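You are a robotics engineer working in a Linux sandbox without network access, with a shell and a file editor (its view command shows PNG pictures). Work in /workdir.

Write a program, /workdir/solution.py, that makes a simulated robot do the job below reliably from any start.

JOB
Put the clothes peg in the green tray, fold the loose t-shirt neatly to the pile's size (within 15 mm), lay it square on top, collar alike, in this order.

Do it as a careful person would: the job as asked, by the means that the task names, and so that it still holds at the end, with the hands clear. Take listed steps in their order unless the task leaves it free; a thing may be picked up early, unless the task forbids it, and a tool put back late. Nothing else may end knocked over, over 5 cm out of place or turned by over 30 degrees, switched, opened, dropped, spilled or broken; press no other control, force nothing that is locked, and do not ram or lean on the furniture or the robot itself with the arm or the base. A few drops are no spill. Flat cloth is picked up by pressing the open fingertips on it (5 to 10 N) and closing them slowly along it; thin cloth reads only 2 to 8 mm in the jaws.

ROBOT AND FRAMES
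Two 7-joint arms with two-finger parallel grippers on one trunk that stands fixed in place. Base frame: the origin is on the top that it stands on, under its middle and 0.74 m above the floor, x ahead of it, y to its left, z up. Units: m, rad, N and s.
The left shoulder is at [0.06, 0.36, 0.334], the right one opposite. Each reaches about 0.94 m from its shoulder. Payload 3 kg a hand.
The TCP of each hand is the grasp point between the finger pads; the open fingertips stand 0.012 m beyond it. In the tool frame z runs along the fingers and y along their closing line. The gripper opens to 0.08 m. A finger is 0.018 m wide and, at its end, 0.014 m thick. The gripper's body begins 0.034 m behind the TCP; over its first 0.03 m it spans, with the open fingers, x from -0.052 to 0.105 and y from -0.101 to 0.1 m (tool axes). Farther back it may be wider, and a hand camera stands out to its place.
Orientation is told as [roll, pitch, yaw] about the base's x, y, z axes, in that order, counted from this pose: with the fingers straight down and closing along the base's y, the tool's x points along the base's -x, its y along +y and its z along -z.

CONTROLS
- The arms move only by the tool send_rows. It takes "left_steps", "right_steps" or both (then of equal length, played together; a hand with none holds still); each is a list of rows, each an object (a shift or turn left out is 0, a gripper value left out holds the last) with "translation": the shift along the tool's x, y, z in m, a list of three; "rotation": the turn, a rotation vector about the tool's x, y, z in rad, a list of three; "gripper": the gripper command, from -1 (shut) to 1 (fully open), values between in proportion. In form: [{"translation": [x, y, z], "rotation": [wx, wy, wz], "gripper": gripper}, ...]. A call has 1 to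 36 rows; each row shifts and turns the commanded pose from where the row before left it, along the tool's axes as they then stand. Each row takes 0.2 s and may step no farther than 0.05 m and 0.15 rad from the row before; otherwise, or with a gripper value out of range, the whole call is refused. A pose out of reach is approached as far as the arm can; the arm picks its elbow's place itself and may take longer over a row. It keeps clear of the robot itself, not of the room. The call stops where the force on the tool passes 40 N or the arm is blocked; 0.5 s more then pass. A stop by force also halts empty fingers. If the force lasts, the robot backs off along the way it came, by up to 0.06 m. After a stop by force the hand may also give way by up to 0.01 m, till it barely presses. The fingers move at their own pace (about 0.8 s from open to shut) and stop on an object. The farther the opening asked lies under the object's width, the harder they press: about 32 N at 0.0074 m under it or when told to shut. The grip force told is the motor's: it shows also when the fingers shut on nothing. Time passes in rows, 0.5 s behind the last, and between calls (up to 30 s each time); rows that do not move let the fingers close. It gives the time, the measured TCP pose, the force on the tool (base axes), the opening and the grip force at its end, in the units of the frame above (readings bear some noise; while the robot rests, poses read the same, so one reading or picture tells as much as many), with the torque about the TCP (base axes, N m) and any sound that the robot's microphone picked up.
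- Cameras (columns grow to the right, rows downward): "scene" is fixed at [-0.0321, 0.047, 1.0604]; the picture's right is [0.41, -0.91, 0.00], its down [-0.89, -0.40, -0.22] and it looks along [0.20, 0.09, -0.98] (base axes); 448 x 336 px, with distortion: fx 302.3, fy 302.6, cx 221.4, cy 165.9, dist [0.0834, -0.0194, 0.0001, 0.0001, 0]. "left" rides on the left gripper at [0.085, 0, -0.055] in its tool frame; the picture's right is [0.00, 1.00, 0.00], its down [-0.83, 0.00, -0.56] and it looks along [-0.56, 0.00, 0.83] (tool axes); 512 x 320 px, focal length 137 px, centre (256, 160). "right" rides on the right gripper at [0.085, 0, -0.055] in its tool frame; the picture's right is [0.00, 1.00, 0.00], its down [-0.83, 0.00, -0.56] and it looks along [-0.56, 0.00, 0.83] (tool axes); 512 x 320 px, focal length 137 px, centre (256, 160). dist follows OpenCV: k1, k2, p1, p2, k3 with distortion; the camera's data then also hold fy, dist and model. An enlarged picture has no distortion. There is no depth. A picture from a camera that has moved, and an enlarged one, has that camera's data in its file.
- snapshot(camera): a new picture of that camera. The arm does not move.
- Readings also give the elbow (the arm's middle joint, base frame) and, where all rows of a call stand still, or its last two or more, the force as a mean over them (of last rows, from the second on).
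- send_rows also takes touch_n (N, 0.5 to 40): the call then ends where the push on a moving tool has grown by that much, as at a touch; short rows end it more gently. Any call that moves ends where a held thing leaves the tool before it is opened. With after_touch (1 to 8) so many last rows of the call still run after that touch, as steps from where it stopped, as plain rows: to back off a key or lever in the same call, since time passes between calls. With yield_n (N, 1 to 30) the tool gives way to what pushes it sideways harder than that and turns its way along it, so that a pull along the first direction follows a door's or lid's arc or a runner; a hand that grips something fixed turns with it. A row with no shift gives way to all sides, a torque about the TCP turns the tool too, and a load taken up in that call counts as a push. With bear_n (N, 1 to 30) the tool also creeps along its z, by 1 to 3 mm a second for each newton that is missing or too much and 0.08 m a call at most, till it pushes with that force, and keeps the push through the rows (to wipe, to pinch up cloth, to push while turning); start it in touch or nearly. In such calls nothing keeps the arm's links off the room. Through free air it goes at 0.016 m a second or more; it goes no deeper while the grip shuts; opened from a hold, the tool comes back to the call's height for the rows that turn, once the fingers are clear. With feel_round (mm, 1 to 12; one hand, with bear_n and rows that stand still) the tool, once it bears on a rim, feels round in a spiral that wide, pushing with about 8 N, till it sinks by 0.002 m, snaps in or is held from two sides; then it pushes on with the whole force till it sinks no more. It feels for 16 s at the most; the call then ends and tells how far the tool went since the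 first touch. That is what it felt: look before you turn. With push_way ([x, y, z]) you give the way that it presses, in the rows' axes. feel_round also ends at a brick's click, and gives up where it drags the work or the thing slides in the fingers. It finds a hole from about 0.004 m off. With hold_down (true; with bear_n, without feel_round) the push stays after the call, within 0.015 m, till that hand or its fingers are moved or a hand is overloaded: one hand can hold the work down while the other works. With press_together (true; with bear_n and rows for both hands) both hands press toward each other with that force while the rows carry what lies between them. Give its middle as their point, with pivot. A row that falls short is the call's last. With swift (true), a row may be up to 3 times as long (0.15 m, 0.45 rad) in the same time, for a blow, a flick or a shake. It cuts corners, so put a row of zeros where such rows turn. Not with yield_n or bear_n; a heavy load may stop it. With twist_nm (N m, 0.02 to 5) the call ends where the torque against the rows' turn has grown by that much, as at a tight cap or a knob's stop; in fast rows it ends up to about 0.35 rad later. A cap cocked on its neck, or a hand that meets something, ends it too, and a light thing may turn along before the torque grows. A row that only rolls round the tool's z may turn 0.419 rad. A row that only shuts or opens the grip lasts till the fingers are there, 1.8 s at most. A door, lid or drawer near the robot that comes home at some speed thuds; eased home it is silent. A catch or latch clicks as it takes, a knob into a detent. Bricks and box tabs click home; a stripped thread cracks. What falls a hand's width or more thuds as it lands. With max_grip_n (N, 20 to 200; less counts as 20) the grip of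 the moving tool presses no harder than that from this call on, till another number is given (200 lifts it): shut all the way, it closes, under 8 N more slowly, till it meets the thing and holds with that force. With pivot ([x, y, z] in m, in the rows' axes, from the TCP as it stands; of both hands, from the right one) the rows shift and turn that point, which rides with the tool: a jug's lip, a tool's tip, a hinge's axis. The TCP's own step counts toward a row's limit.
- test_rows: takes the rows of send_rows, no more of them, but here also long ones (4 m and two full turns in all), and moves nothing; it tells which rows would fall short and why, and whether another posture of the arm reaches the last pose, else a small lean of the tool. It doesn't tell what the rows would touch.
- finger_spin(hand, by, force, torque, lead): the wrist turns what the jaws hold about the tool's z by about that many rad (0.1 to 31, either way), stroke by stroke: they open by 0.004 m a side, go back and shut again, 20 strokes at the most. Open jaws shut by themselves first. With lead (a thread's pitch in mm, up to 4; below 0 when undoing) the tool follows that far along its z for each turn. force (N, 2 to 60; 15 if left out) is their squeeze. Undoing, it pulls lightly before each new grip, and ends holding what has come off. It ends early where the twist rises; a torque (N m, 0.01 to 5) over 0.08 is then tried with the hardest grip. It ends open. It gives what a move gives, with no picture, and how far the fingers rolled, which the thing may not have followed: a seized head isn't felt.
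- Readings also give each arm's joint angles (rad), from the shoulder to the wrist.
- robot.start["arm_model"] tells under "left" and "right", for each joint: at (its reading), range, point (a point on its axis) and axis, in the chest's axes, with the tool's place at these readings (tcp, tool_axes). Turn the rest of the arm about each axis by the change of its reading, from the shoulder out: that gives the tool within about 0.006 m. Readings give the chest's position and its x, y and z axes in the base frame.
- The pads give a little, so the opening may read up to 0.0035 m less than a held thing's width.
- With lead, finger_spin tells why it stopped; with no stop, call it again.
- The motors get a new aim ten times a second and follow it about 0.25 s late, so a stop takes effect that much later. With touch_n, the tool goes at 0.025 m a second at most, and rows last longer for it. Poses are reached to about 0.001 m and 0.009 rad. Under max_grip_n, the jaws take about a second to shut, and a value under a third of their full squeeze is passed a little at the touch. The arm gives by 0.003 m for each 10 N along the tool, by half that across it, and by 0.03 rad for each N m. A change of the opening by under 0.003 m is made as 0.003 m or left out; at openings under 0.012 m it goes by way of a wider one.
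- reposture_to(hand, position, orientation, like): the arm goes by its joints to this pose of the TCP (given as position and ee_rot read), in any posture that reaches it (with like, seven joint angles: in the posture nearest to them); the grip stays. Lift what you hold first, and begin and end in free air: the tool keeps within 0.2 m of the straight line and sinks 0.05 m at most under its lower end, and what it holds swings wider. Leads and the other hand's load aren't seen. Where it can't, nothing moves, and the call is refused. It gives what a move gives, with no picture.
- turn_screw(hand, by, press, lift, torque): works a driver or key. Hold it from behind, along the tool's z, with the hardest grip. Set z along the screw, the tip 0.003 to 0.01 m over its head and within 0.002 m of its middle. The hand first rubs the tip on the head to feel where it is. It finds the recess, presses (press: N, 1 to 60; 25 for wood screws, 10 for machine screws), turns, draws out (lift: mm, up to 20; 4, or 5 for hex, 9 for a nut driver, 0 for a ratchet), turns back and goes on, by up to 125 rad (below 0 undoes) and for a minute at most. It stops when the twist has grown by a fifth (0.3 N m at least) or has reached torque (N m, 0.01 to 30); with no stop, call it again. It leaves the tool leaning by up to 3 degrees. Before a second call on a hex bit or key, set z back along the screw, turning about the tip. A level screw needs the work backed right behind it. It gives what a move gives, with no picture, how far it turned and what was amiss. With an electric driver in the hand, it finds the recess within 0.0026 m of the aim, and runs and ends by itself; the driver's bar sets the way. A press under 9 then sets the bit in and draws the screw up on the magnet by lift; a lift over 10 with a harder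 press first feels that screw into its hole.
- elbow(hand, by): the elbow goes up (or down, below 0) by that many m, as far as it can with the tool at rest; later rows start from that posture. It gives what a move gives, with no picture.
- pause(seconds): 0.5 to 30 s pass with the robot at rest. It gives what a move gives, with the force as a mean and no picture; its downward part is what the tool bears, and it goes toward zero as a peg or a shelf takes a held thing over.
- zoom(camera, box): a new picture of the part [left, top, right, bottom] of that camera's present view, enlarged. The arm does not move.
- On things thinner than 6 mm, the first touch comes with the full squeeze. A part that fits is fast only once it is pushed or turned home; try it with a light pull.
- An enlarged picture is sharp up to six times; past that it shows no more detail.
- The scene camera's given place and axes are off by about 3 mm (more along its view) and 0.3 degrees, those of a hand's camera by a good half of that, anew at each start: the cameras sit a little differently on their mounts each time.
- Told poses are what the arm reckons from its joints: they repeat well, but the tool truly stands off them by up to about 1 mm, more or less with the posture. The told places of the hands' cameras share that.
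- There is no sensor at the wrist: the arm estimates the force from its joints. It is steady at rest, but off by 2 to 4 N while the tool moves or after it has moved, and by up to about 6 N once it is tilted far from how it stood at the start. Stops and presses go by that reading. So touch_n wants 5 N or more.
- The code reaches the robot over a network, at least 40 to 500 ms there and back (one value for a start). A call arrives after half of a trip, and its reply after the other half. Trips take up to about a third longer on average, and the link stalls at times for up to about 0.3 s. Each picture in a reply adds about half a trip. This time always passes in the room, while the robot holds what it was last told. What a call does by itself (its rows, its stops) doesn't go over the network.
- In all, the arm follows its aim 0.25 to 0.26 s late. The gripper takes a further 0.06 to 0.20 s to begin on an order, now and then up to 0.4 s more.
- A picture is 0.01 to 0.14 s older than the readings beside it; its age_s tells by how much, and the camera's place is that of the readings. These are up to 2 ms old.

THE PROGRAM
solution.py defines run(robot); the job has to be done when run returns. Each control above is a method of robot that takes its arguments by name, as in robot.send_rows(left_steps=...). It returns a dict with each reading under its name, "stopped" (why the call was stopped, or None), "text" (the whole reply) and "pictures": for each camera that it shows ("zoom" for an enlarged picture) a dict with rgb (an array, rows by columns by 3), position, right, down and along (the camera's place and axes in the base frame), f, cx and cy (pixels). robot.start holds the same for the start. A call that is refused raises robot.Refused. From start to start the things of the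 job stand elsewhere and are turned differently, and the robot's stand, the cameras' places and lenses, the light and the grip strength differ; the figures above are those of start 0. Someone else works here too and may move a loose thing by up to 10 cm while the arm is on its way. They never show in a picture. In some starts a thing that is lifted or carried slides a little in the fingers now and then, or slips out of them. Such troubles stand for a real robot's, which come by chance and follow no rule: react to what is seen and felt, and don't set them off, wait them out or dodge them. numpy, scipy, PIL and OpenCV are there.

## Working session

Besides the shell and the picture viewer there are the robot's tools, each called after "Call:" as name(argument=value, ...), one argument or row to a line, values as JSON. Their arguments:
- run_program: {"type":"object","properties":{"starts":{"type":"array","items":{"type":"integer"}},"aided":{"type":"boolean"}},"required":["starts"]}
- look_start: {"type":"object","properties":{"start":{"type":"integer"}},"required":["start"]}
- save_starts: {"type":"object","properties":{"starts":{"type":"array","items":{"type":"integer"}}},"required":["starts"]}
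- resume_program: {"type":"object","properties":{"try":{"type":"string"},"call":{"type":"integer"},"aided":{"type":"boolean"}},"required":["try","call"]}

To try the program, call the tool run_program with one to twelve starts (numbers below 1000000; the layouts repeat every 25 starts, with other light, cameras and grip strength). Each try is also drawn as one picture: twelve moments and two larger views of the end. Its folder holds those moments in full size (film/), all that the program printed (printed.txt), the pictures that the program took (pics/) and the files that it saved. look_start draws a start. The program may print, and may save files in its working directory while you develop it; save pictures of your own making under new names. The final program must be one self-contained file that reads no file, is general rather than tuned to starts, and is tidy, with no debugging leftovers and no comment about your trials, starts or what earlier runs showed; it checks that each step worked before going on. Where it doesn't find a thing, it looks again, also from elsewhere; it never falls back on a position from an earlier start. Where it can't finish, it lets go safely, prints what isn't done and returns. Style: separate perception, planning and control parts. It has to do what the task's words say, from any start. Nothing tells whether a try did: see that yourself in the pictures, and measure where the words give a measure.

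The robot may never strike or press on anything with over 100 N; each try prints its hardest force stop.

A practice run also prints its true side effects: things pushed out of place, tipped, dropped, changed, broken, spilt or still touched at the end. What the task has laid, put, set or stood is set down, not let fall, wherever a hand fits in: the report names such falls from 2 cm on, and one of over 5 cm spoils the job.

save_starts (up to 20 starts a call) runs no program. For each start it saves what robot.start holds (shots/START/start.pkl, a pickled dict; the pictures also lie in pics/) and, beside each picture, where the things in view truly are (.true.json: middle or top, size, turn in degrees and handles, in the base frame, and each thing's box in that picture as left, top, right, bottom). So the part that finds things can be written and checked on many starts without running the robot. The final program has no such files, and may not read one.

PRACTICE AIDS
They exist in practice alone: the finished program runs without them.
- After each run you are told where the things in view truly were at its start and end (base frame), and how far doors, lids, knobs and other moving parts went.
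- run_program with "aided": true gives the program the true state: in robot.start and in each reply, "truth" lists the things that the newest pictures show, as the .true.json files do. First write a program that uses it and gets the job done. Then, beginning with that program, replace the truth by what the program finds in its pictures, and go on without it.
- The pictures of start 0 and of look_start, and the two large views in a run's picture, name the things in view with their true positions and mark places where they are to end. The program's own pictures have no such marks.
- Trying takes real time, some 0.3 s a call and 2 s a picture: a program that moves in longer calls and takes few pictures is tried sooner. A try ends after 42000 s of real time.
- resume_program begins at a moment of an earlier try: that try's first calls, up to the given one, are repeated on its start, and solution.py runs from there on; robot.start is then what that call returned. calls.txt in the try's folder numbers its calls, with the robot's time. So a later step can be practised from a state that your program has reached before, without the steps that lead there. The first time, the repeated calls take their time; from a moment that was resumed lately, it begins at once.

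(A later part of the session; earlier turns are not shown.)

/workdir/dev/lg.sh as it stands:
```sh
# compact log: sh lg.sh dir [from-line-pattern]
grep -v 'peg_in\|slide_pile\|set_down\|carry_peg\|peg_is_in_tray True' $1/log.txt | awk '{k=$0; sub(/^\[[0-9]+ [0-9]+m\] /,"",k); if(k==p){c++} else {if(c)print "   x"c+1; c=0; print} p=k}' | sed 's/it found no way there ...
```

Call:
run_program(
  starts=[5,25,27,28,29,31,32,33,34,35,37,48],
  aided=true,
)

```text
start 5: the program ran to its end; ended at 807 s after 362 calls; force stops 1, the hardest at 55 N; side effects: stall tee is still touched; picture: runs/051_start5/film.png
truly, at the start (base frame, m): clothes peg middle [0.226, -0.018, 0.007], turned -17.0 degrees; green tray top [0.161, 0.589, 0.004], turned -179.0 degrees; orange t-shirt middle [0.403, 0.226, 0.022], its own corners (two of the hem, then the upper outer ends) [[0.438, 0.27, 0.003], [0.402, 0.219, 0.002], [0.346, 0.267, 0.001], [0.494, 0.143, 0.002]], the middle of its top edge [0.378, 0.174, 0.002], 22% lying open; folded orange t-shirt middle [0.473, 0.506, 0.031], turned 91.0 degrees; folded orange t-shirt middle [0.462, 0.514, 0.01], turned 88.0 degrees; green tray middle [0.161, 0.589, 0.014], turned 91.0 degrees
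truly, at the end (base frame, m): clothes peg middle [0.153, 0.589, 0.011], turned 59.0 degrees; green tray top [0.161, 0.589, 0.004], turned -179.0 degrees; orange t-shirt middle [0.287, 0.098, 0.009], its own corners (two of the hem, then the upper outer ends) [[0.128, -0.123, 0.018], [0.357, -0.059, 0.006], [0.411, 0.237, 0.006], [0.421, 0.032, 0.009]], the middle of its top edge [0.338, 0.276, 0.01], 53% lying open; folded orange t-shirt middle [0.473, 0.506, 0.031], turned 91.0 degrees; folded orange t-shirt middle [0.462, 0.514, 0.01], turned 88.0 degrees; green tray middle [0.161, 0.589, 0.014], turned 91.0 degrees; price sign middle [-0.008, 0.62, 0.067], turned 90.0 degrees
CRASH

start 25: the program ran to its end; ended at 861 s after 407 calls; force stops 0; side effects: stall pile was pushed out of place; stall tee is still touched; picture: runs/051_start25/film.png
truly, at the start (base frame, m): clothes peg middle [0.101, -0.012, 0.007], turned -30.0 degrees; green tray top [0.377, 0.42, 0.004], turned 111.0 degrees; orange t-shirt middle [0.269, 0.153, 0.022], its own corners (two of the hem, then the upper outer ends) [[0.32, 0.132, 0.003], [0.262, 0.152, 0.002], [0.292, 0.219, 0.001], [0.214, 0.043, 0.002]], the middle of its top edge [0.212, 0.163, 0.002], 22% lying open; folded orange t-shirt middle [0.539, 0.228, 0.031], turned 42.0 degrees; folded orange t-shirt middle [0.54, 0.243, 0.01], turned 39.0 degrees; green tray middle [0.377, 0.42, 0.014], turned 21.0 degrees; price sign middle [0.291, 0.657, 0.067], turned 45.0 degrees
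truly, at the end (base frame, m): clothes peg middle [0.371, 0.412, 0.011], turned 24.0 degrees; green tray top [0.377, 0.42, 0.004], turned 111.0 degrees; orange t-shirt middle [0.359, 0.114, 0.006], its own corners (two of the hem, then the upper outer ends) [[0.266, -0.133, 0.01], [0.173, 0.002, 0.022], [0.4, 0.248, 0.018], [0.565, 0.028, 0.003]], the middle of its top edge [0.482, 0.269, 0.004], 69% lying open; green tray middle [0.377, 0.42, 0.014], turned 21.0 degrees; folded orange t-shirt middle [0.645, 0.295, 0.01], turned 38.0 degrees; folded orange t-shirt middle [0.647, 0.281, 0.031], turned 40.0 degrees
CRASH

start 27: the program ran to its end; ended at 886 s after 399 calls; force stops 2, the hardest at 65 N; side effects: stall pile was pushed out of place; stall tee is still touched; picture: runs/051_start27/film.png
truly, at the start (base frame, m): clothes peg middle [0.127, 0.128, 0.007], turned 110.0 degrees; green tray top [0.515, 0.532, 0.004], turned 102.0 degrees; orange t-shirt middle [0.304, 0.225, 0.022], its own corners (two of the hem, then the upper outer ends) [[0.357, 0.241, 0.003], [0.3, 0.219, 0.002], [0.28, 0.29, 0.001], [0.333, 0.105, 0.001]], the middle of its top edge [0.254, 0.196, 0.002], 22% lying open; green tray middle [0.515, 0.532, 0.014], turned 12.0 degrees; price sign middle [0.362, 0.727, 0.067], turned 45.0 degrees; folded orange t-shirt middle [0.592, 0.246, 0.031], turned 46.0 degrees; folded orange t-shirt middle [0.589, 0.258, 0.01], turned 44.0 degrees
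truly, at the end (base frame, m): clothes peg middle [0.507, 0.531, 0.011], turned -166.0 degrees; green tray top [0.515, 0.532, 0.004], turned 102.0 degrees; orange t-shirt middle [0.425, 0.089, 0.04], its own corners (two of the hem, then the upper outer ends) [[0.567, 0.206, 0.207], [0.498, 0.171, 0.002], [0.259, 0.042, 0.001], [0.479, 0.099, 0.001]], the middle of its top edge [0.294, 0.052, 0.002], 29% lying open; folded orange t-shirt middle [0.685, 0.375, 0.031], turned 47.0 degrees; folded orange t-shirt middle [0.681, 0.386, 0.01], turned 44.0 degrees; green tray middle [0.515, 0.532, 0.014], turned 12.0 degrees
CRASH

start 28: the program ran to its end; ended at 920 s after 340 calls; force stops 2, the hardest at 58 N; side effects: stall tee is still touched; picture: runs/051_start28/film.png
truly, at the start (base frame, m): clothes peg middle [0.148, -0.014, 0.007], turned -112.0 degrees; green tray top [0.335, 0.396, 0.004], turned 141.0 degrees; orange t-shirt middle [0.225, 0.105, 0.022], its own corners (two of the hem, then the upper outer ends) [[0.276, 0.127, 0.003], [0.221, 0.099, 0.002], [0.193, 0.168, 0.001], [0.266, -0.011, 0.002]], the middle of its top edge [0.178, 0.071, 0.002], 22% lying open; folded orange t-shirt middle [0.569, 0.266, 0.031], turned 36.0 degrees; green tray middle [0.335, 0.396, 0.014], turned 51.0 degrees; folded orange t-shirt middle [0.573, 0.283, 0.01], turned 33.0 degrees; price sign middle [0.291, 0.657, 0.067], turned 45.0 degrees
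truly, at the end (base frame, m): clothes peg middle [0.359, 0.414, 0.011], turned -131.0 degrees; green tray top [0.364, 0.418, 0.004], turned 143.0 degrees; orange t-shirt middle [0.368, 0.048, 0.009], its own corners (two of the hem, then the upper outer ends) [[0.183, 0.09, 0.002], [0.184, -0.131, 0.004], [0.297, 0.17, 0.01], [0.516, 0.173, 0.001]], the middle of its top edge [0.543, 0.087, 0.017], 57% lying open; folded orange t-shirt middle [0.569, 0.266, 0.031], turned 36.0 degrees; folded orange t-shirt middle [0.573, 0.283, 0.01], turned 33.0 degrees; green tray middle [0.364, 0.418, 0.014], turned 53.0 degrees
CRASH

start 29: the program ran to its end; ended at 954 s after 381 calls; force stops 0; side effects: stall pile was pushed out of place; stall tee is still touched; picture: runs/051_start29/film.png
truly, at the start (base frame, m): clothes peg middle [0.284, -0.054, 0.007], turned -136.0 degrees; green tray top [0.638, -0.353, 0.004], turned 19.0 degrees; orange t-shirt middle [0.289, -0.348, 0.022], its own corners (two of the hem, then the upper outer ends) [[0.312, -0.398, 0.003], [0.283, -0.344, 0.002], [0.351, -0.315, 0.001], [0.173, -0.391, 0.002]], the middle of its top edge [0.254, -0.302, 0.002], 22% lying open; folded orange t-shirt middle [0.495, -0.619, 0.031], turned -49.0 degrees; folded orange t-shirt middle [0.51, -0.621, 0.01], turned -51.0 degrees; green tray middle [0.638, -0.353, 0.014], turned -71.0 degrees; price sign middle [0.833, -0.326, 0.067], turned -45.0 degrees
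truly, at the end (base frame, m): clothes peg middle [0.641, -0.348, 0.011], turned 78.0 degrees; green tray top [0.638, -0.353, 0.004], turned 19.0 degrees; orange t-shirt middle [0.383, -0.049, 0.007], its own corners (two of the hem, then the upper outer ends) [[0.505, 0.134, 0.015], [0.555, 0.1, 0.023], [0.356, -0.123, 0.025], [0.26, -0.1, 0.015]], the middle of its top edge [0.249, -0.191, 0.002], 52% lying open; green tray middle [0.638, -0.353, 0.014], turned -71.0 degrees
CRASH

start 31: the program ran to its end; ended at 969 s after 407 calls; force stops 1, the hardest at 58 N; side effects: stall pile was pushed out of place; picture: runs/051_start31/film.png
truly, at the start (base frame, m): clothes peg middle [0.134, -0.011, 0.007], turned -15.0 degrees; green tray top [0.353, 0.462, 0.004], turned 121.0 degrees; orange t-shirt middle [0.265, 0.078, 0.022], its own corners (two of the hem, then the upper outer ends) [[0.32, 0.083, 0.003], [0.259, 0.074, 0.002], [0.255, 0.147, 0.001], [0.268, -0.045, 0.002]], the middle of its top edge [0.21, 0.06, 0.002], 22% lying open; green tray middle [0.353, 0.462, 0.014], turned 31.0 degrees; folded orange t-shirt middle [0.467, 0.229, 0.031], turned 48.0 degrees; price sign middle [0.291, 0.657, 0.067], turned 45.0 degrees; folded orange t-shirt middle [0.462, 0.242, 0.01], turned 46.0 degrees
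truly, at the end (base frame, m): clothes peg middle [0.353, 0.462, 0.011], turned 9.0 degrees; green tray top [0.353, 0.462, 0.004], turned 121.0 degrees; orange t-shirt middle [0.341, 0.163, 0.008], its own corners (two of the hem, then the upper outer ends) [[0.207, -0.011, 0.023], [0.189, 0.01, 0.019], [0.425, 0.234, 0.014], [0.442, 0.216, 0.015]], the middle of its top edge [0.477, 0.303, 0.002], 50% lying open; green tray middle [0.353, 0.462, 0.014], turned 31.0 degrees; folded orange t-shirt middle [0.634, 0.394, 0.031], turned 47.0 degrees; folded orange t-shirt middle [0.628, 0.404, 0.01], turned 45.0 degrees; price sign middle [0.291, 0.657, 0.067], turned 45.0 degrees
CRASH

start 32: the program ran to its end; ended at 957 s after 412 calls; force stops 0; side effects: stall tee is still touched; picture: runs/051_start32/film.png
truly, at the start (base frame, m): clothes peg middle [0.126, 0.016, 0.007], turned 80.0 degrees; green tray top [0.338, 0.506, 0.004], turned 132.0 degrees; orange t-shirt middle [0.339, 0.224, 0.022], its own corners (two of the hem, then the upper outer ends) [[0.395, 0.221, 0.003], [0.333, 0.221, 0.002], [0.34, 0.294, 0.001], [0.323, 0.102, 0.002]], the middle of its top edge [0.282, 0.215, 0.002], 22% lying open; folded orange t-shirt middle [0.67, 0.357, 0.031], turned 39.0 degrees; green tray middle [0.338, 0.506, 0.014], turned 42.0 degrees; folded orange t-shirt middle [0.674, 0.374, 0.01], turned 37.0 degrees; price sign middle [0.362, 0.727, 0.067], turned 45.0 degrees
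truly, at the end (base frame, m): clothes peg middle [0.339, 0.506, 0.011], turned -110.0 degrees; green tray top [0.338, 0.506, 0.004], turned 132.0 degrees; orange t-shirt middle [0.361, 0.186, 0.004], its own corners (two of the hem, then the upper outer ends) [[0.319, -0.077, 0.002], [0.099, 0.126, 0.011], [0.3, 0.357, 0.0], [0.593, 0.092, 0.001]], the middle of its top edge [0.498, 0.326, 0.002], 92% lying open; green tray middle [0.338, 0.506, 0.014], turned 42.0 degrees; price sign middle [0.362, 0.727, 0.067], turned 45.0 degrees; folded orange t-shirt middle [0.674, 0.374, 0.01], turned 37.0 degrees; folded orange t-shirt middle [0.67, 0.357, 0.031], turned 39.0 degrees
CRASH

start 33: the program ran to its end; ended at 899 s after 422 calls; force stops 1, the hardest at 53 N; side effects: stall tee is still touched; picture: runs/051_start33/film.png
truly, at the start (base frame, m): clothes peg middle [0.093, 0.199, 0.007], turned -95.0 degrees; green tray top [0.373, 0.457, 0.004], turned 166.0 degrees; orange t-shirt middle [0.373, 0.206, 0.022], its own corners (two of the hem, then the upper outer ends) [[0.427, 0.22, 0.003], [0.368, 0.201, 0.002], [0.352, 0.273, 0.001], [0.394, 0.085, 0.001]], the middle of its top edge [0.321, 0.18, 0.002], 22% lying open; green tray middle [0.373, 0.457, 0.014], turned 76.0 degrees; price sign middle [0.362, 0.727, 0.067], turned 45.0 degrees; folded orange t-shirt middle [0.656, 0.36, 0.031], turned 60.0 degrees; folded orange t-shirt middle [0.646, 0.369, 0.01], turned 58.0 degrees
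truly, at the end (base frame, m): clothes peg middle [0.37, 0.45, 0.01], turned -105.0 degrees; green tray top [0.374, 0.457, 0.004], turned 166.0 degrees; orange t-shirt middle [0.384, 0.11, 0.006], its own corners (two of the hem, then the upper outer ends) [[0.13, 0.132, 0.013], [0.338, 0.348, 0.005], [0.616, 0.204, 0.025], [0.313, -0.148, 0.013]], the middle of its top edge [0.387, 0.104, 0.006], 73% lying open; folded orange t-shirt middle [0.656, 0.36, 0.031], turned 60.0 degrees; folded orange t-shirt middle [0.646, 0.369, 0.01], turned 58.0 degrees; green tray middle [0.374, 0.457, 0.014], turned 76.0 degrees
CRASH

start 34: the program ran to its end; ended at 874 s after 389 calls; force stops 0; side effects: stall pile was pushed out of place; stall tee is still touched; picture: runs/051_start34/film.png
truly, at the start (base frame, m): clothes peg middle [0.12, -0.003, 0.007], turned -87.0 degrees; green tray top [0.407, 0.563, 0.004], turned 157.0 degrees; orange t-shirt middle [0.361, 0.198, 0.022], its own corners (two of the hem, then the upper outer ends) [[0.414, 0.215, 0.003], [0.356, 0.192, 0.002], [0.335, 0.263, 0.001], [0.391, 0.078, 0.001]], the middle of its top edge [0.311, 0.168, 0.002], 22% lying open; green tray middle [0.407, 0.563, 0.014], turned 67.0 degrees; price sign middle [0.362, 0.727, 0.067], turned 45.0 degrees; folded orange t-shirt middle [0.6, 0.351, 0.031], turned 57.0 degrees; folded orange t-shirt middle [0.59, 0.36, 0.01], turned 54.0 degrees
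truly, at the end (base frame, m): clothes peg middle [0.405, 0.563, 0.011], turned 99.0 degrees; green tray top [0.407, 0.563, 0.004], turned 157.0 degrees; orange t-shirt middle [0.444, 0.116, 0.014], its own corners (two of the hem, then the upper outer ends) [[0.342, 0.237, 0.005], [0.607, 0.243, 0.008], [0.553, 0.265, 0.004], [0.324, -0.13, 0.013]], the middle of its top edge [0.347, 0.117, 0.008], 42% lying open; folded orange t-shirt middle [0.653, 0.403, 0.031], turned 56.0 degrees; folded orange t-shirt middle [0.641, 0.411, 0.01], turned 53.0 degrees; green tray middle [0.407, 0.563, 0.014], turned 67.0 degrees
CRASH

start 35: the program ran to its end; ended at 882 s after 381 calls; force stops 1, the hardest at 53 N; side effects: stall tee is still touched; picture: runs/051_start35/film.png
truly, at the start (base frame, m): clothes peg middle [0.134, 0.109, 0.007], turned -106.0 degrees; green tray top [0.366, 0.447, 0.004], turned 153.0 degrees; orange t-shirt middle [0.401, 0.164, 0.022], its own corners (two of the hem, then the upper outer ends) [[0.454, 0.179, 0.003], [0.396, 0.159, 0.002], [0.378, 0.23, 0.001], [0.426, 0.043, 0.002]], the middle of its top edge [0.35, 0.136, 0.002], 22% lying open; green tray middle [0.366, 0.447, 0.014], turned 63.0 degrees; price sign middle [0.362, 0.727, 0.067], turned 45.0 degrees; folded orange t-shirt middle [0.655, 0.346, 0.031], turned 35.0 degrees; folded orange t-shirt middle [0.659, 0.362, 0.01], turned 32.0 degrees
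truly, at the end (base frame, m): clothes peg middle [0.369, 0.445, 0.011], turned 65.0 degrees; green tray top [0.369, 0.448, 0.004], turned 153.0 degrees; orange t-shirt middle [0.38, 0.128, 0.007], its own corners (two of the hem, then the upper outer ends) [[0.293, -0.081, 0.018], [0.262, -0.04, 0.014], [0.416, 0.263, 0.009], [0.429, 0.195, 0.035]], the middle of its top edge [0.49, 0.293, 0.002], 51% lying open
CRASH

start 37: the program ran to its end; ended at 967 s after 387 calls; force stops 2, the hardest at 67 N; side effects: stall pile was pushed out of place; stall tee is still touched; picture: runs/051_start37/film.png
truly, at the start (base frame, m): clothes peg middle [0.126, 0.004, 0.007], turned -87.0 degrees; green tray top [0.411, 0.49, 0.004], turned 169.0 degrees; orange t-shirt middle [0.236, 0.111, 0.022], its own corners (two of the hem, then the upper outer ends) [[0.292, 0.105, 0.003], [0.23, 0.108, 0.002], [0.24, 0.181, 0.001], [0.215, -0.01, 0.002]], the middle of its top edge [0.179, 0.104, 0.002], 22% lying open; folded orange t-shirt middle [0.54, 0.268, 0.031], turned 59.0 degrees; green tray middle [0.411, 0.49, 0.014], turned 79.0 degrees; price sign middle [0.291, 0.657, 0.067], turned 45.0 degrees; folded orange t-shirt middle [0.53, 0.276, 0.01], turned 56.0 degrees
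truly, at the end (base frame, m): clothes peg middle [0.406, 0.489, 0.011], turned -103.0 degrees; green tray top [0.411, 0.49, 0.004], turned 169.0 degrees; orange t-shirt middle [0.381, 0.151, 0.005], its own corners (two of the hem, then the upper outer ends) [[0.117, 0.078, 0.002], [0.361, -0.129, 0.004], [0.557, 0.092, 0.001], [0.269, 0.329, 0.009]], the middle of its top edge [0.508, 0.305, 0.002], 92% lying open
CRASH

start 48: the program ran to its end; ended at 1105 s after 570 calls; force stops 3, the hardest at 48 N; side effects: stall pile was pushed out of place; stall tee is still touched; picture: runs/051_start48/film.png
truly, at the start (base frame, m): clothes peg middle [0.176, 0.011, 0.007], turned 108.0 degrees; green tray top [0.518, -0.311, 0.004], turned 36.0 degrees; orange t-shirt middle [0.264, -0.181, 0.022], its own corners (two of the hem, then the upper outer ends) [[0.287, -0.232, 0.003], [0.258, -0.177, 0.002], [0.326, -0.149, 0.001], [0.149, -0.225, 0.002]], the middle of its top edge [0.229, -0.135, 0.002], 22% lying open; folded orange t-shirt middle [0.318, -0.427, 0.031], turned -46.0 degrees; folded orange t-shirt middle [0.332, -0.427, 0.01], turned -49.0 degrees; green tray middle [0.518, -0.311, 0.014], turned -54.0 degrees; price sign middle [0.727, -0.22, 0.067], turned -45.0 degrees
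truly, at the end (base frame, m): clothes peg middle [0.515, -0.313, 0.011], turned 104.0 degrees; green tray top [0.518, -0.311, 0.004], turned 36.0 degrees; orange t-shirt middle [0.447, -0.078, 0.041], its own corners (two of the hem, then the upper outer ends) [[0.522, 0.059, 0.197], [0.387, -0.046, 0.032], [0.301, -0.244, 0.003], [0.467, -0.073, 0.002]], the middle of its top edge [0.396, -0.217, 0.012], 30% lying open; folded orange t-shirt middle [0.415, -0.469, 0.031], turned -45.0 degrees; folded orange t-shirt middle [0.425, -0.466, 0.01], turned -48.0 degrees; price sign middle [0.727, -0.22, 0.067], turned -45.0 degrees; green tray middle [0.518, -0.311, 0.014], turned -54.0 degrees
CRASH
```

```bash
cd /workdir; cat dev/lg2.sh; ls runs | tail -14; tail -30 /tmp/all.txt; wc -l src/*.py
```

```text
# very compact log
W=170 sh dev/lg.sh $1 | sed '/Traceback/,$d' | grep -v 'choose \[\|rehearsed\|see_pile\|drag_pile\|parking_place\|as much as was asked\|REFUSED\|  x[0-9]\|shape Shape\|< lay_flat\|> fold_and\|< spread_by\|whole False\|stacking_place' | sed 's/^\[\([0-9]*\) [0-9]*m\]/\1/; s/C(\[[^]]*\],area /C(/; s/,print False//; s/,print True/,P/; s/hem (.*/hem/; s/shut {\(.*\)}/{\1}/; s/shake \[[^]]*\]/z/; s/Shape(Box([^)]*))//; s/STOPPED send_rows stopped in//' | tr '\n' '|' | sed 's/  */ /g'; echo
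049_start5
050_start31
051_start25
051_start27
051_start28
051_start29
051_start31
051_start32
051_start33
051_start34
051_start35
051_start37
051_start48
051_start5

9 calls 215 cpu 80 pile off 0.004 shirt [-0.001  0.   ] [0.223 0.181] peg True 

11 calls 236 cpu 76 pile off 0.002 shirt [-0.001  0.001] [0.222 0.181] peg True 

10 calls 215 cpu 126 pile off 0.005 shirt [-0.001  0.001] [0.222 0.181] peg True 

12 calls 239 cpu 86 pile off 0.003 shirt [-0.002  0.001] [0.222 0.182] peg True 

13 calls 216 cpu 77 pile off 0.018 shirt [-0.     0.001] [0.223 0.181] peg True 

15 calls 236 cpu 49 pile off 0.021 shirt [-0.001  0.001] [0.221 0.181] peg True 

14 calls 199 cpu 75 pile off 0.000 shirt [-0.001 -0.   ] [0.222 0.181] peg True 

16 calls 223 cpu 77 pile off 0.005 shirt [-0.001  0.   ] [0.222 0.18 ] peg True 

17 calls 322 cpu 113 pile off 0.003 shirt [-0.002  0.001] [0.222 0.182] peg True 

18 calls 223 cpu 81 pile off 0.007 shirt [-0.001  0.   ] [0.223 0.181] peg True 

20 calls 232 cpu 92 pile off 0.012 shirt [-0.002  0.001] [0.222 0.181] peg True 

21 calls 230 cpu 31 pile off 0.003 shirt [-0.002 -0.   ] [0.221 0.181] peg True 

23 calls 318 cpu 79 pile off 0.008 shirt [-0.001 -0.001] [0.222 0.181] peg True 

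Not done: put the pile back in its place. 19 calls 524 cpu 272 pile off 0.112 shirt [-0.001  0.   ] [0.223 0.182] peg True 


    97 src/10_geom.py
   231 src/20_see.py
   168 src/30_cloth.py
   341 src/40_arm.py
   553 src/50_plan.py
   259 src/60_control.py
   356 src/70_job.py
  2005 total
```

```bash
cd /workdir; cat src/70_job.py
```

```text
# ================================================================ the job

LOAD_HEIGHT = 0.03


class Job:
    def __init__(self, robot):
        chest = np.array(robot.start["chest position"])
        self.planner = ArmPlanner({hand: Arm(hand, robot.start["arm_model"][hand], chest) for hand in HANDS}, None)
        self.robot, self.hands = robot, Hands(robot, self.planner)
        self.undone = ["put the peg in the tray", "fold the t-shirt neatly and lay it on the pile"]
        self.shirt_spot = self.work_spot = self.workplace = self.held = None
        self.load = 0.0

    @property
    def room(self):
        return self.planner.room

    def do(self):
        self.survey()
        self.put_peg_in_tray()
        del self.undone[0]
        for tolerance in (0.012, 0.013, 0.015, 0.025):
            if self.load:
                self.attempt(self.take_off_pile)
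            self.make_room()
            if self.attempt(self.fold_and_stack, self.lay_flat(), tolerance):
                del self.undone[0]
                return
        raise Trouble("the t-shirt did not come out neat")

    def attempt(self, step, *arguments):
        """Runs a step. If it goes wrong, sets down what is held and returns None."""
        try:
            return step(*arguments)
        except Trouble:
            self.hands.set_down(self.work_spot)
            return None

    # ---------------------------------------------------------------- finding things

    def look_round(self):
        """Pictures to all sides, taken by rolling the wrists where they are."""
        pictures = []
        for hand, roll in itertools.product(HANDS, (1.3, -0.8, -2.85)):
            if self.hands.reposture(hand, np.r_[self.hands.joints()[hand][:6], roll]):
                pictures.append(self.hands.call("snapshot", camera=hand)["pictures"][hand])
        return pictures

    def search_spots(self):
        """Places from which the table in reach can be searched."""
        spots = area_points(Box(self.room.table.centre, self.room.table.angle, self.room.table.size - 0.4), 0.3)
        spots = spots[np.max([self.room.ease(hand, spots) for hand in HANDS], 0) > -0.05]
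        return list(spots[np.argsort(dist(spots, (0.35, 0.0)))])

    def survey(self):
        pictures = list(self.robot.start["pictures"].values()) + self.look_round()
        further = None
        while True:
            survey = Survey(pictures)
            table = survey.table()
            tray_spot, spots = survey.tray_spot(table), survey.cloth_spots(table)
            rough = Box(np.mean(spots or [WORK_AREA.centre], 0), 0.0, (0.2, 0.2), PILE_HEIGHT)
            self.planner.room = Room(table, rough, rough, [])
            if tray_spot is not None and len(spots) == 2 and self.identify(table, tray_spot, spots, pictures):
                return
            further = self.search_spots() if further is None else further
            if not further:
                raise Trouble("the tray, the pile and the loose t-shirt were not all found")
            pictures.append(self.hands.look(further.pop(0), 0.4))

    def identify(self, table, tray_spot, spots, pictures):
        """Looks closely at the tray and at the two patches of cloth, of which the squarer one is the pile."""
        pictures += [self.hands.look(spot, 0.26) for spot in (*spots, tray_spot)]
        tray = find_tray(pictures[-1], tray_spot)
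        boxes = [find_pile(picture, spot) for picture, spot in zip(pictures[-3:], spots)]
        which = int(boxes[1][1] > boxes[0][1])
        pile, fill = boxes[which]
        if tray is None or fill < 0.83:
            return False
        self.shirt_spot = spots[1 - which]
        known = [tray, pile, around(self.shirt_spot, 0.22)]
        self.planner.room = Room(table, pile, tray, Survey(pictures).other_things(table, known))
        self.work_spot = spread_places(self.room, 1, False).best()[0][0].world([0.16, 0])
        return True

    def see_shirt(self, radius=0.31, z=0.004):
        """The loose shirt, whole if that can be."""
        cloth, spots = None, [self.shirt_spot, *self.search_spots()]
        for tries in range(len(spots)):
            spot = cloth.centre if cloth else spots[tries]
            cloth = find_cloth(self.hands.look(spot, radius + 0.04 * tries), spot, self.room, z)
            if cloth and (cloth.whole or tries >= 2):
                self.shirt_spot = cloth.centre
                return cloth
        raise Trouble("the loose t-shirt was not found")

    def see_pile(self, spot):
        """Finds the pile again, whose size and whose collar's end are known."""
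        old = self.room.pile
        for radius in (0.22, 0.3, 0.36):
            box, fill = find_pile(self.hands.look(spot, radius), spot, PILE_HEIGHT + self.load)
            if fill > 0.75:
                self.room.pile = Box(box.centre, old.angle + wrap(box.angle - old.angle, math.pi / 2), old.size, old.height)
                return box
        raise Trouble("the pile was not found again")

    # ---------------------------------------------------------------- the peg

    def peg_in(self, picture, spot, size):
        free = lambda points: (np.minimum(self.room.fixed_gap(points), self.room.pile.gap(points)) > 0.005) & (
            self.room.table.gap(points) < -0.01)
        return find_peg(picture, around(spot, size), free)

    def peg_is_in_tray(self):
        picture = self.hands.look(self.room.tray.centre, 0.17)
        tray = self.room.tray = find_tray(picture, self.room.tray.centre) or self.room.tray
        peg = find_peg(picture, around(tray.centre, 0.25), lambda points: tray.gap(points) < -0.01, 0.004)
        return peg is not None and tray.gap(peg.corners()).max() < 0.004

    def put_peg_in_tray(self):
        for spot in 2 * [self.shirt_spot, self.work_spot, *self.search_spots()]:
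            peg = self.peg_in(self.hands.look(spot, 0.36), spot, 0.75)
            if peg and self.attempt(self.move_peg, peg) and self.peg_is_in_tray():
                return
        if not self.peg_is_in_tray():
            raise Trouble("the peg was not found or could not be moved")

    def move_peg(self, peg):
        """Carries the peg to the tray or, if no hand reaches both, to where the other hand can take it over."""
        try:
            return self.carry_peg(peg, self.room.tray)
        except NoRoom:
            self.carry_peg(peg, handover_place(self.room, self.see_shirt()))
            return False

    def carry_peg(self, peg, place):
        hands = self.hands
        for _ in range(4):
            move, route, idle = self.planner.choose(peg_moves(self.planner, peg, place), enough=0.004)
            (hand, path), aimed = next(iter(route.items())), peg
            hands.hover(route, idle)
            picture = hands.picture(hand, aimed.centre, 0.15)
            peg = self.peg_in(picture, aimed.centre, 0.14) or self.peg_in(picture, aimed.centre, 0.32)
            if peg is None:
                return False
            if dist(peg.centre, aimed.centre) < 0.012 and abs(wrap(peg.angle - aimed.angle, math.pi)) < 0.2:
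                break
        path[:4, :2] += peg.centre - aimed.centre
        if not hands.descend(route, 0.034, touch_n=12) or hands.shut([hand]) or hands.opening(hand) > 0.025:
            hands.set_opening([hand], 0.04)
            raise Trouble("the fingers got no hold of the peg")
        hands.carry({hand: path[3:5]}, move.step)
        if place is self.room.tray:
            self.room.tray = find_tray(hands.picture(hand, place.centre, 0.2), place.centre) or place
            path[4:, :2] += self.room.tray.centre - place.centre
            path[4:, 5] += np.clip(wrap(self.room.tray.angle - place.angle, math.pi), -0.5, 0.5)
        hands.carry({hand: [raised(path[5], path[5, 2] + 0.04)]}, move.step)
        hands.play({hand: [path[5]]}, step=0.01, touch_n=6)
        hands.let_go(move, route)
        return True

    # ---------------------------------------------------------------- the pile

    def drag_pile(self, goal, cloth):
        """Slides the bare pile to a place, looking after each stroke; the fingertips creep on it, so they go farther."""
        for _ in range(7):
            pile = self.room.pile
            turn = wrap(goal.angle - pile.angle)
            stops = (dist(pile.centre, goal.centre) > 0.008 or abs(turn) > 0.07) and drag_stops(self.room, goal, cloth)
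            if not stops:
                return
            shift = unit(stops[0] - pile.centre) * min(dist(stops[0], pile.centre), 0.2)
            self.hands.drag(drag_moves(pile, 1.12 * shift + 0.003 * unit(shift), 1.3 * turn))
            self.see_pile(pile.centre + shift)

    def make_room(self):
        cloth = self.see_shirt(0.26)
        outside = lambda points: 0.01 - cloth.depth(points)
        self.attempt(self.drag_pile, parking_place(self.room, outside), outside)
        self.workplace = Workplace(self.planner)

    def check_pile(self):
        """Looks where the pile is. If somebody has moved it, it belongs there from now on."""
        old = self.room.pile
        self.see_pile(old.centre)
        if dist(self.room.pile.centre, old.centre) > 0.04 > dist(old.centre, self.room.pile_home.centre):
            self.room.pile_home = self.room.pile

    def return_pile(self):
        """Pushes the pile back to where it stood, looking after each push. Returns whether it is there."""
        for _ in range(5):
            pile = self.room.pile
            if is_home(self.room, pile):
                break
            goal = (homeward_stops(self.room, pile) or [self.room.pile_home.centre])[0]
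            most = 1.5 * dist(pile.centre, goal)
            self.room.pile = Box(pile.centre, pile.angle, pile.size)
            try:
                _, route, idle = self.planner.choose(push_moves(pile, goal, np.clip(wrap(self.room.pile_home.angle - pile.angle), -most, most)))
            finally:
                self.room.pile = pile
            self.hands.push(route, idle)
            self.see_pile(goal)
        return is_home(self.room, self.room.pile)

    # ---------------------------------------------------------------- spreading the shirt

    def hang_frames(self, near):
        order = sorted(HANDS, key=lambda hand: -dist(SHOULDER[hand], self.room.pile_home.centre))
        return {hand: hang_places(self.room, hand, near).best()[0][0] for hand in order}

    def hang(self, moves):
        """Lifts the shirt with one hand and lets its end trail on the table. Returns that hand."""
        move, route = self.hands.take(moves, enough=0.0)
        (holder, path), = self.hands.refit(move, route).items()
        self.hands.carry({holder: path[:-2]}, move.step)
        return holder

    def take_off_pile(self):
        pile = self.room.pile
        grip = pose(pile.world([0.06, 0.06]), pile.height + PINCH_HEIGHT + 0.003, pile.angle)
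        self.hang(hang_move(hand, grip, frame) for hand, frame in self.hang_frames(self.work_spot).items())
        self.load, self.shirt_spot = 0.0, self.work_spot
        self.hands.set_down(self.work_spot)

    def hang_and_spread(self, cloth, failures):
        """Lets the shirt hang from a corner, takes its lowest point with the other hand and lays it out between them."""
        frames = self.hang_frames(self.workplace.spreading[0][0].centre)
        corners = sorted(cloth.corners(2.7), key=lambda corner: 0.02 * corner.angle - dist(corner.point, cloth.centre))
        holder = self.hang(hang_move(hand, pinch_pose(corner, turn=turn), frames[hand])
                           for corner in corners[failures % len(corners):] + corners for hand in frames
                           for turn in PINCH_TURNS if self.room.ease(hand, corner.point) > -0.06)
        spot = frames[holder].world([0.06, 0])
        tail = find_cloth(self.hands.look(spot, 0.19, holder), spot, self.room)
        if tail is None:
            raise Trouble("the t-shirt did not hang from the hand")
        held, tip = self.hands.pose(holder), tail_corner(tail, direction(frames[holder].angle))
        grips = [{holder: held, OTHER[holder]: pinch_pose(tip, turn=turn)} for turn in PINCH_TURNS]
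        self.spread(grips, dist(tip.point, held[:2]) + held[2] - 0.03, staying=self.hands.joints([holder]))
        return "hung"

    def spread(self, grips, span, **choice):
        moves = (spread_move(two, span, *place) for two in grips for place in self.workplace.spreading)
        self.note_landing(self.hands.handle(moves, **choice))

    def note_landing(self, move):
        self.shirt_spot, self.held = move.landing_spot(), [path[-1, :2] for path in move.paths.values()]

    def spread_by(self, corners):
        """Takes two corners of the lying shirt and lays it out between them."""
        pairs = sorted(itertools.permutations(corners), key=lambda two: -self.room.pair_ease(two[0].point, two[1].point))
        grips = [{hand: pinch_pose(corner, turn=turn) for hand, corner, turn in zip(HANDS, pairs[0], turns)}
                 for turns in itertools.product(PINCH_TURNS, repeat=2)]
        self.spread(grips, dist(corners[0].point, corners[1].point) + 0.02)
        return "spread"

    def lay_by_hem(self, hem, face_up):
        """Lays the shirt face down by its hem where it can be folded, or else where the hands can change corners."""
        inward, face = unit(left_of(hem[1] - hem[0])), -1 if face_up else 1
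        try:
            done, (move, route) = "laid", self.hands.take(
                hem_move(*hem[::side * face], inward, frame, side) for frame, side in 2 * self.workplace.folding)
        except NoRoom:
            holds = sorted((hem, hem[::-1]), key=lambda two: -self.room.pair_ease(*two))
            done, (move, route) = "turned", self.hands.take(
                hem_move(*hold, inward, *place) for hold in holds for place in self.workplace.swapping + self.workplace.folding)
        self.hands.lay(move, route)
        self.note_landing(move)
        return done

    def lay_flat(self):
        """Works the shirt till it lies flat and face down. Returns its shape."""
        done = []
        for _ in range(30):
            cloth = self.see_shirt()
            hem = cloth.hem()
            if hem and done[-1:] == ["laid"] and not cloth.shows_print:
                if lies_flat(spread_shape(cloth, hem), 0.012):
                    return spread_shape(cloth, hem)
                done.append("uneven")
            since = list(itertools.takewhile(lambda step: step != "hung", reversed(done)))
            if hem and since[:1] == ["uneven"] and since.count("uneven") == 2:
                done.append(self.attempt(self.spread_by, outer_corners(cloth, spread_shape(cloth, hem))))
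            elif hem and len(since) < 12 and since.count(None) < 3:
                done.append(self.attempt(self.lay_by_hem, hem, cloth.shows_print))
            elif done and since in ([], ["spread"]) and cloth.size > UNFURLED_AREA:
                done.append(self.attempt(self.spread_by, sleeve_tips(cloth, self.held)))
            else:
                done.append(self.attempt(self.hang_and_spread, cloth, since.count(None)))
        raise Trouble("the t-shirt could not be laid flat")

    # ---------------------------------------------------------------- folding and stacking

    def fold(self, shape, moves, middle, radius, z):
        """Makes a fold and measures the shirt, now round that middle. A try that left it as it was is made again."""
        for _ in range(3):
            done = self.attempt(self.hands.handle, 2 * moves)
            self.shirt_spot = shape.at(*middle)
            cloth = self.see_shirt(radius, z)
            if done:
                return Shape(cloth.outline, shape.frame.centre, shape.frame.angle)
            if np.abs(cloth.depth(shape.outline)).max() > 0.02:
                break
        raise Trouble("a fold could not be made")

    def fold_sides(self, flat, width):
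        """Folds both sides of the flat shirt in, a little more at the hem. Returns the strip."""
        lines = width / 2 - np.array([0.004, 0.0])
        shape = self.fold(flat, side_fold_moves(flat, 1, lines), (SHIRT_LENGTH / 2, -0.04), 0.28, 0.004)
        misses = np.array([shape.edge(1, *part).mean() for part in ((0.03, 0.12), (0.27, 0.36))]) - lines
        if np.abs(misses).max() > 0.025:
            raise Trouble("the first side was not folded in straight")
        moves = side_fold_moves(shape, -1, 0.7 * misses - lines)
        return self.fold(shape, moves, (SHIRT_LENGTH / 2, 0), 0.26, 0.008).centred(0.03, 0.36)

    def stack(self, package, gain):
        """Lays the folded shirt on the pile, which is first slid to where both hands reach over it."""
        self.check_pile()
        for _ in range(3):
            self.drag_pile(stacking_place(self.planner, package), box_around(package.outline).gap)
            with contextlib.suppress(NoRoom):
                self.hands.handle(4 * [stack_move(package, self.room.pile, self.room.stacking_side(), gain)])
                self.load = LOAD_HEIGHT
                return
        raise NoRoom("the hands do not reach over the pile")

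    def fold_and_stack(self, flat, tolerance):
        length, width = np.minimum(self.room.pile.size, LARGEST_FOLD)
        strip = self.fold_sides(flat, width - 0.008)
        if strip_fault(strip, width) > tolerance:
            raise Trouble("the sides were not folded in neatly")
        package = self.fold(strip, cross_fold_moves(strip, length - 0.012), (0.32, 0), 0.2, 0.014).centred(0.25, 0.38)
        missing = length - package.frame.local(strip.at(*strip.neck()))[0]
        if package_fault(package, length - missing, width) > tolerance or abs(missing - 0.018) > 0.01 + tolerance:
            raise Trouble("the t-shirt was not folded across neatly")
        self.stack(package, np.clip(missing, 0.008, 0.028))
        return stack_fault(self.hands.look(self.room.pile.centre, 0.24, highest=0.24), self.room.pile) < tolerance + 0.003

    def finish(self):
        """Lets go of everything and puts the pile back where it was."""
        if self.work_spot is not None:
            self.hands.set_down(self.work_spot)
            if not any(self.attempt(self.return_pile) for _ in range(2)):
                print("Not done: put the pile back in its place.")


def run(robot):
    job = Job(robot)
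    try:
        job.do()
    except (Trouble, robot.Refused) as trouble:
        print(f"Not done: {', '.join(job.undone)} ({trouble}).")
    job.finish()
```

```bash
cd /workdir; for s in 5 25 27 28; do echo "=== $s"; sh dev/lg2.sh runs/051_start$s | cut -c1-7000; done
```

```text
=== 5
33 {L: 103/2N}|49 C(.032)|52 C(.032)|52 > HANG|57 {R: 27/8N}|65 {L: 37/12N}|81 C(.124,P) hem|81 > HEM|86 {L: 30/7N, R: 25/3N}|91 {R: 40/9N}|97 < lay_by_hem laid|103 C(.145) hem|103 flat? True neck [.435 .001] sides [.157 .154 .213 .161 .166 .23 ]|108 {L: 25/5N, R: 20/2N}|113 row 3 (L hand): the force on the tool passed its limit at 55 N (the readings are from after the stop); |113 {L: 100/3N, R: 92/1N}|123 C(.116)|123 truth [[-10, -149], [15, 20], [340, -18], [330, -235], [414, 11]] rect [[-14, -145], [330, -235], [409, 95], [-7, 88]] .04 .76|128 {L: 25/6N, R: 25/3N}|133 {L: 32/9N, R: 35/7N}|143 C(.071)|143 truth [[-6, 7], [8, 18], [332, -24], [315, 21], [407, 0]] rect [[-18, -80], [398, -84], [398, 85], [-16, 60]] .037 .48|143 < strip_fault .013|143 ! fold_and_stack the sides were not folded in neatly|148 C(.072)|151 C(.071)|151 > HANG|156 {R: 35/4N}|164 {L: 32/8N}|176 C(.082)|176 > HANG|181 {R: 50/-1N}|190 {L: 25/7N}|206 C(.081)|206 > HANG|211 {R: 35/7N}|219 {L: 43/4N}|235 C(.078)|235 > HANG|240 {R: 32/0N}|248 {L: 25/6N}|260 C(.070)|260 > HANG|265 {R: 63/-1N}|273 {L: 70/11N}|289 C(.078)|289 > HANG|294 {R: 45/0N}|303 {L: 35/9N}|315 C(.078)|315 > HANG|320 {R: 40/0N}|329 {L: 35/7N}|345 C(.078)|345 > HANG|350 {R: 47/0N}|358 {L: 35/7N}|
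=== 25
33 {L: 100/5N}|48 C(.031)|93 C(.031)|93 > HANG|98 {R: 27/7N}|106 {L: 70/4N}|118 C(.112) hem|118 > HEM|123 {L: 15/6N, R: 31/3N}|128 {L: 31/12N}|135 < lay_by_hem laid|141 C(.140) hem|141 flat? True neck [ .419 -. ] sides [.157 .155 .193 .161 .163 .239]|147 {L: 27/10N, R: 26/3N}|157 C(.111)|157 truth [[-16, -157], [2, 20], [351, 22], [318, -244], [404, 4]] rect [[-20, 66], [-16, -157], [310, -252], [397, 93]] .035 .74|162 {L: 24/3N, R: 20/6N}|167 {L: 27/6N, R: 31/5N}|177 C(.069)|177 truth [[-18, -19], [0, 5], [349, -6], [317, 16], [399, -18]] rect [[-23, 44], [-23, -95], [397, -84], [392, 72]] .038 .48|177 < strip_fault .024|177 ! fold_and_stack the sides were not folded in neatly|182 C(.070)|185 C(.069)|185 > HANG|190 {R: 37/9N}|198 {L: 48/5N}|210 C(.061)|210 > HANG|215 {R: 37/2N}|223 {L: 31/3N}|235 C(.067)|235 > HANG|240 {R: 37/2N}|248 {L: 39/3N}|260 C(.081)|260 > HANG|265 {R: 24/-0N}|274 {L: 27/4N}|286 C(.083,P)|286 > HANG|291 {R: 27/0N}|299 {L: 31/7N}|311 C(.087,P)|311 > HANG|316 {R: 31/3N}|324 {L: 63/8N}|336 C(.091,P)|336 > SPREAD|342 {L: 36/4N, R: 32/2N}|354 C(.107) hem|354 > HEM|359 {L: 19/5N, R: 29/2N}|364 {L: 37/9N}|370 < lay_by_hem laid|376 C(.133) hem|376 flat? False neck [ .408 -. ] sides [.157 .157 .179 .158 .157 .227]|376 > HEM|381 {L: 29/6N, R: 31/3N}|387 < lay_by_hem laid|393 C(.138) hem|393 flat? True neck [.426 . ] sides [.157 .156 .193 .157 .156 .218]|398 {L: 27/6N, R: 20/5N}|403 {R: 49/6N}|
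=== 27
35 {L: 104/-1N}|51 C(.032)|72 C(.031)|72 > HANG|77 {R: 33/5N}|85 {L: 33/5N}|97 C(.051)|97 > HANG|102 {R: 26/12N}|106 C(.029)|110 {L: 30/6N}|123 C(.083)|123 > HANG|128 {L: 33/0N}|136 {R: 30/7N}|148 C(.100)|148 > SPREAD|153 {L: 37/-2N, R: 33/3N}|165 C(.108) hem|165 > HEM|165 choose FAILED [-.085, -.08, -.092, -.07]|170 {L: 26/2N, R: 26/5N}|176 < lay_by_hem turned|182 C(.135) hem|182 > HEM|187 {L: 22/3N, R: 26/4N}|192 row 4 (L hand): the force on the tool passed its limit at 65 N (the readings are from after the stop); |192 {L: 33/0N}|198 < lay_by_hem laid|204 C(.139) hem|204 flat? True neck [ .43 -. ] sides [.156 .157 .189 .158 .16 .205]|209 {L: 26/3N, R: 30/2N}|219 C(.110) hem|219 truth [[-13, -159], [4, 3], [357, 38], [312, -187], [418, 2]] rect [[-12, 71], [-13, -159], [348, -202], [405, 88]] .036 .74|224 {L: 33/6N, R: 74/5N}|234 C(.072)|234 truth [[-10, -18], [3, -4], [354, 37], [311, -8], [414, 0]] rect [[-15, 62], [-12, -88], [403, -85], [401, 86]] .039 .49|234 < strip_fault .009|239 {L: 30/8N, R: 33/7N}|244 row 4 (R hand): the force on the tool passed its limit at 47 N (the readings are from after the stop); |244 {L: 30/3N, R: 41/4N}|254 C(.038)|254 truth [[447, -19], [417, 14], [358, 22], [312, -13], [403, -9]] rect [[213, 85], [224, -91], [442, -62], [427, 67]] .039 .27|254 < package_fault .002|279 {L: 70/7N, R: 70/5N}|289 final [[113, 78], [74, -68], [41, -19], [26, 11], [90, 4]] rect [[-95, 85], [-108, -80], [65, -108], [113, 78]] .081 .28|289 < stack_fault .024|289 < fold_and_stack False|289 > take_off_pile |293 {L: 30/7N}|303 C(.035,P)|306 C(.034,P)|306 > HANG|311 {R: 89/8N}|319 {L: 30/2N}|335 C(.074,P)|335 > HANG|339 {L: 37/1N}|347 {R: 33/8N}|359 C(.080,P)|359 > HANG|364 {L: 30/-0N}|372 {R: 33/2N}|384 C(.083,P)|384 > HANG|389 {L: 33/-1N}|397 {R: 70/9N}|
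=== 28
32 {L: 103/3N}|46 C(.031)|49 C(.031)|49 > HANG|54 {R: 36/2N}|58 choose FAILED [-.013, -.009, -.008, -.007]|58 ! hang_and_spread there is no room for the arms to make a move|68 C(.042)|68 > HANG|73 {R: 22/3N}|81 {L: 32/4N}|93 C(.098)|93 > SPREAD|99 {L: 31/5N, R: 31/3N}|111 C(.108) hem|111 > HEM|116 {L: 20/6N, R: 25/8N}|121 {L: 32/7N, R: 38/7N}|127 < lay_by_hem laid|133 C(.138,P) hem|133 > HEM|133 choose FAILED [-.104, -.101, -.169, -.163, -.096, -.165]|139 {L: 31/7N, R: 25/4N}|144 {R: 38/5N}|150 < lay_by_hem turned|156 C(.139,P) hem|156 > HEM|156 choose FAILED [-.091, -.088, -.182, -.179, -.027, -.174]|161 {L: 31/5N, R: 25/5N}|166 {R: 61/4N}|172 < lay_by_hem turned|178 C(.138,P) hem|178 > HEM|178 choose FAILED [-.096, -.041, -.14, -.134, -.094, -.086]|183 {L: 20/7N, R: 22/6N}|188 row 4 (L hand): the force on the tool passed its limit at 58 N (the readings are from after the stop); |188 {L: 23/6N, R: 32/3N}|194 < lay_by_hem turned|200 C(.142,P) hem|200 > HEM|200 choose FAILED [-.089, -.061, -.089, -.103, -.087, -.039]|206 {L: 25/7N, R: 32/3N}|211 row 3 (L hand): the force on the tool passed its limit at 47 N (the readings are from after the stop); |211 {L: 92/12N}|217 < lay_by_hem turned|223 C(.074,P)|223 > HANG|228 {R: 32/3N}|232 choose FAILED [-.117, -.122, -.142, -.124]|232 ! hang_and_spread there is no room for the arms to make a move|246 C(.046)|246 > HANG|251 {R: 88/12N}|259 {L: 32/8N}|262 row 6 (R hand): the held thing L the tool; |262 ! hang_and_spread what was carried did not get to its place|272 C(.037)|272 > HANG|277 {R: 68/9N}|285 {L: 27/6N}|297 C(.083,P)|297 > HANG|302 {R: 31/1N}|310 {L: 32/5N}|322 C(.085)|322 > HANG|327 {R: 25/3N}|335 {L: 32/7N}|
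```

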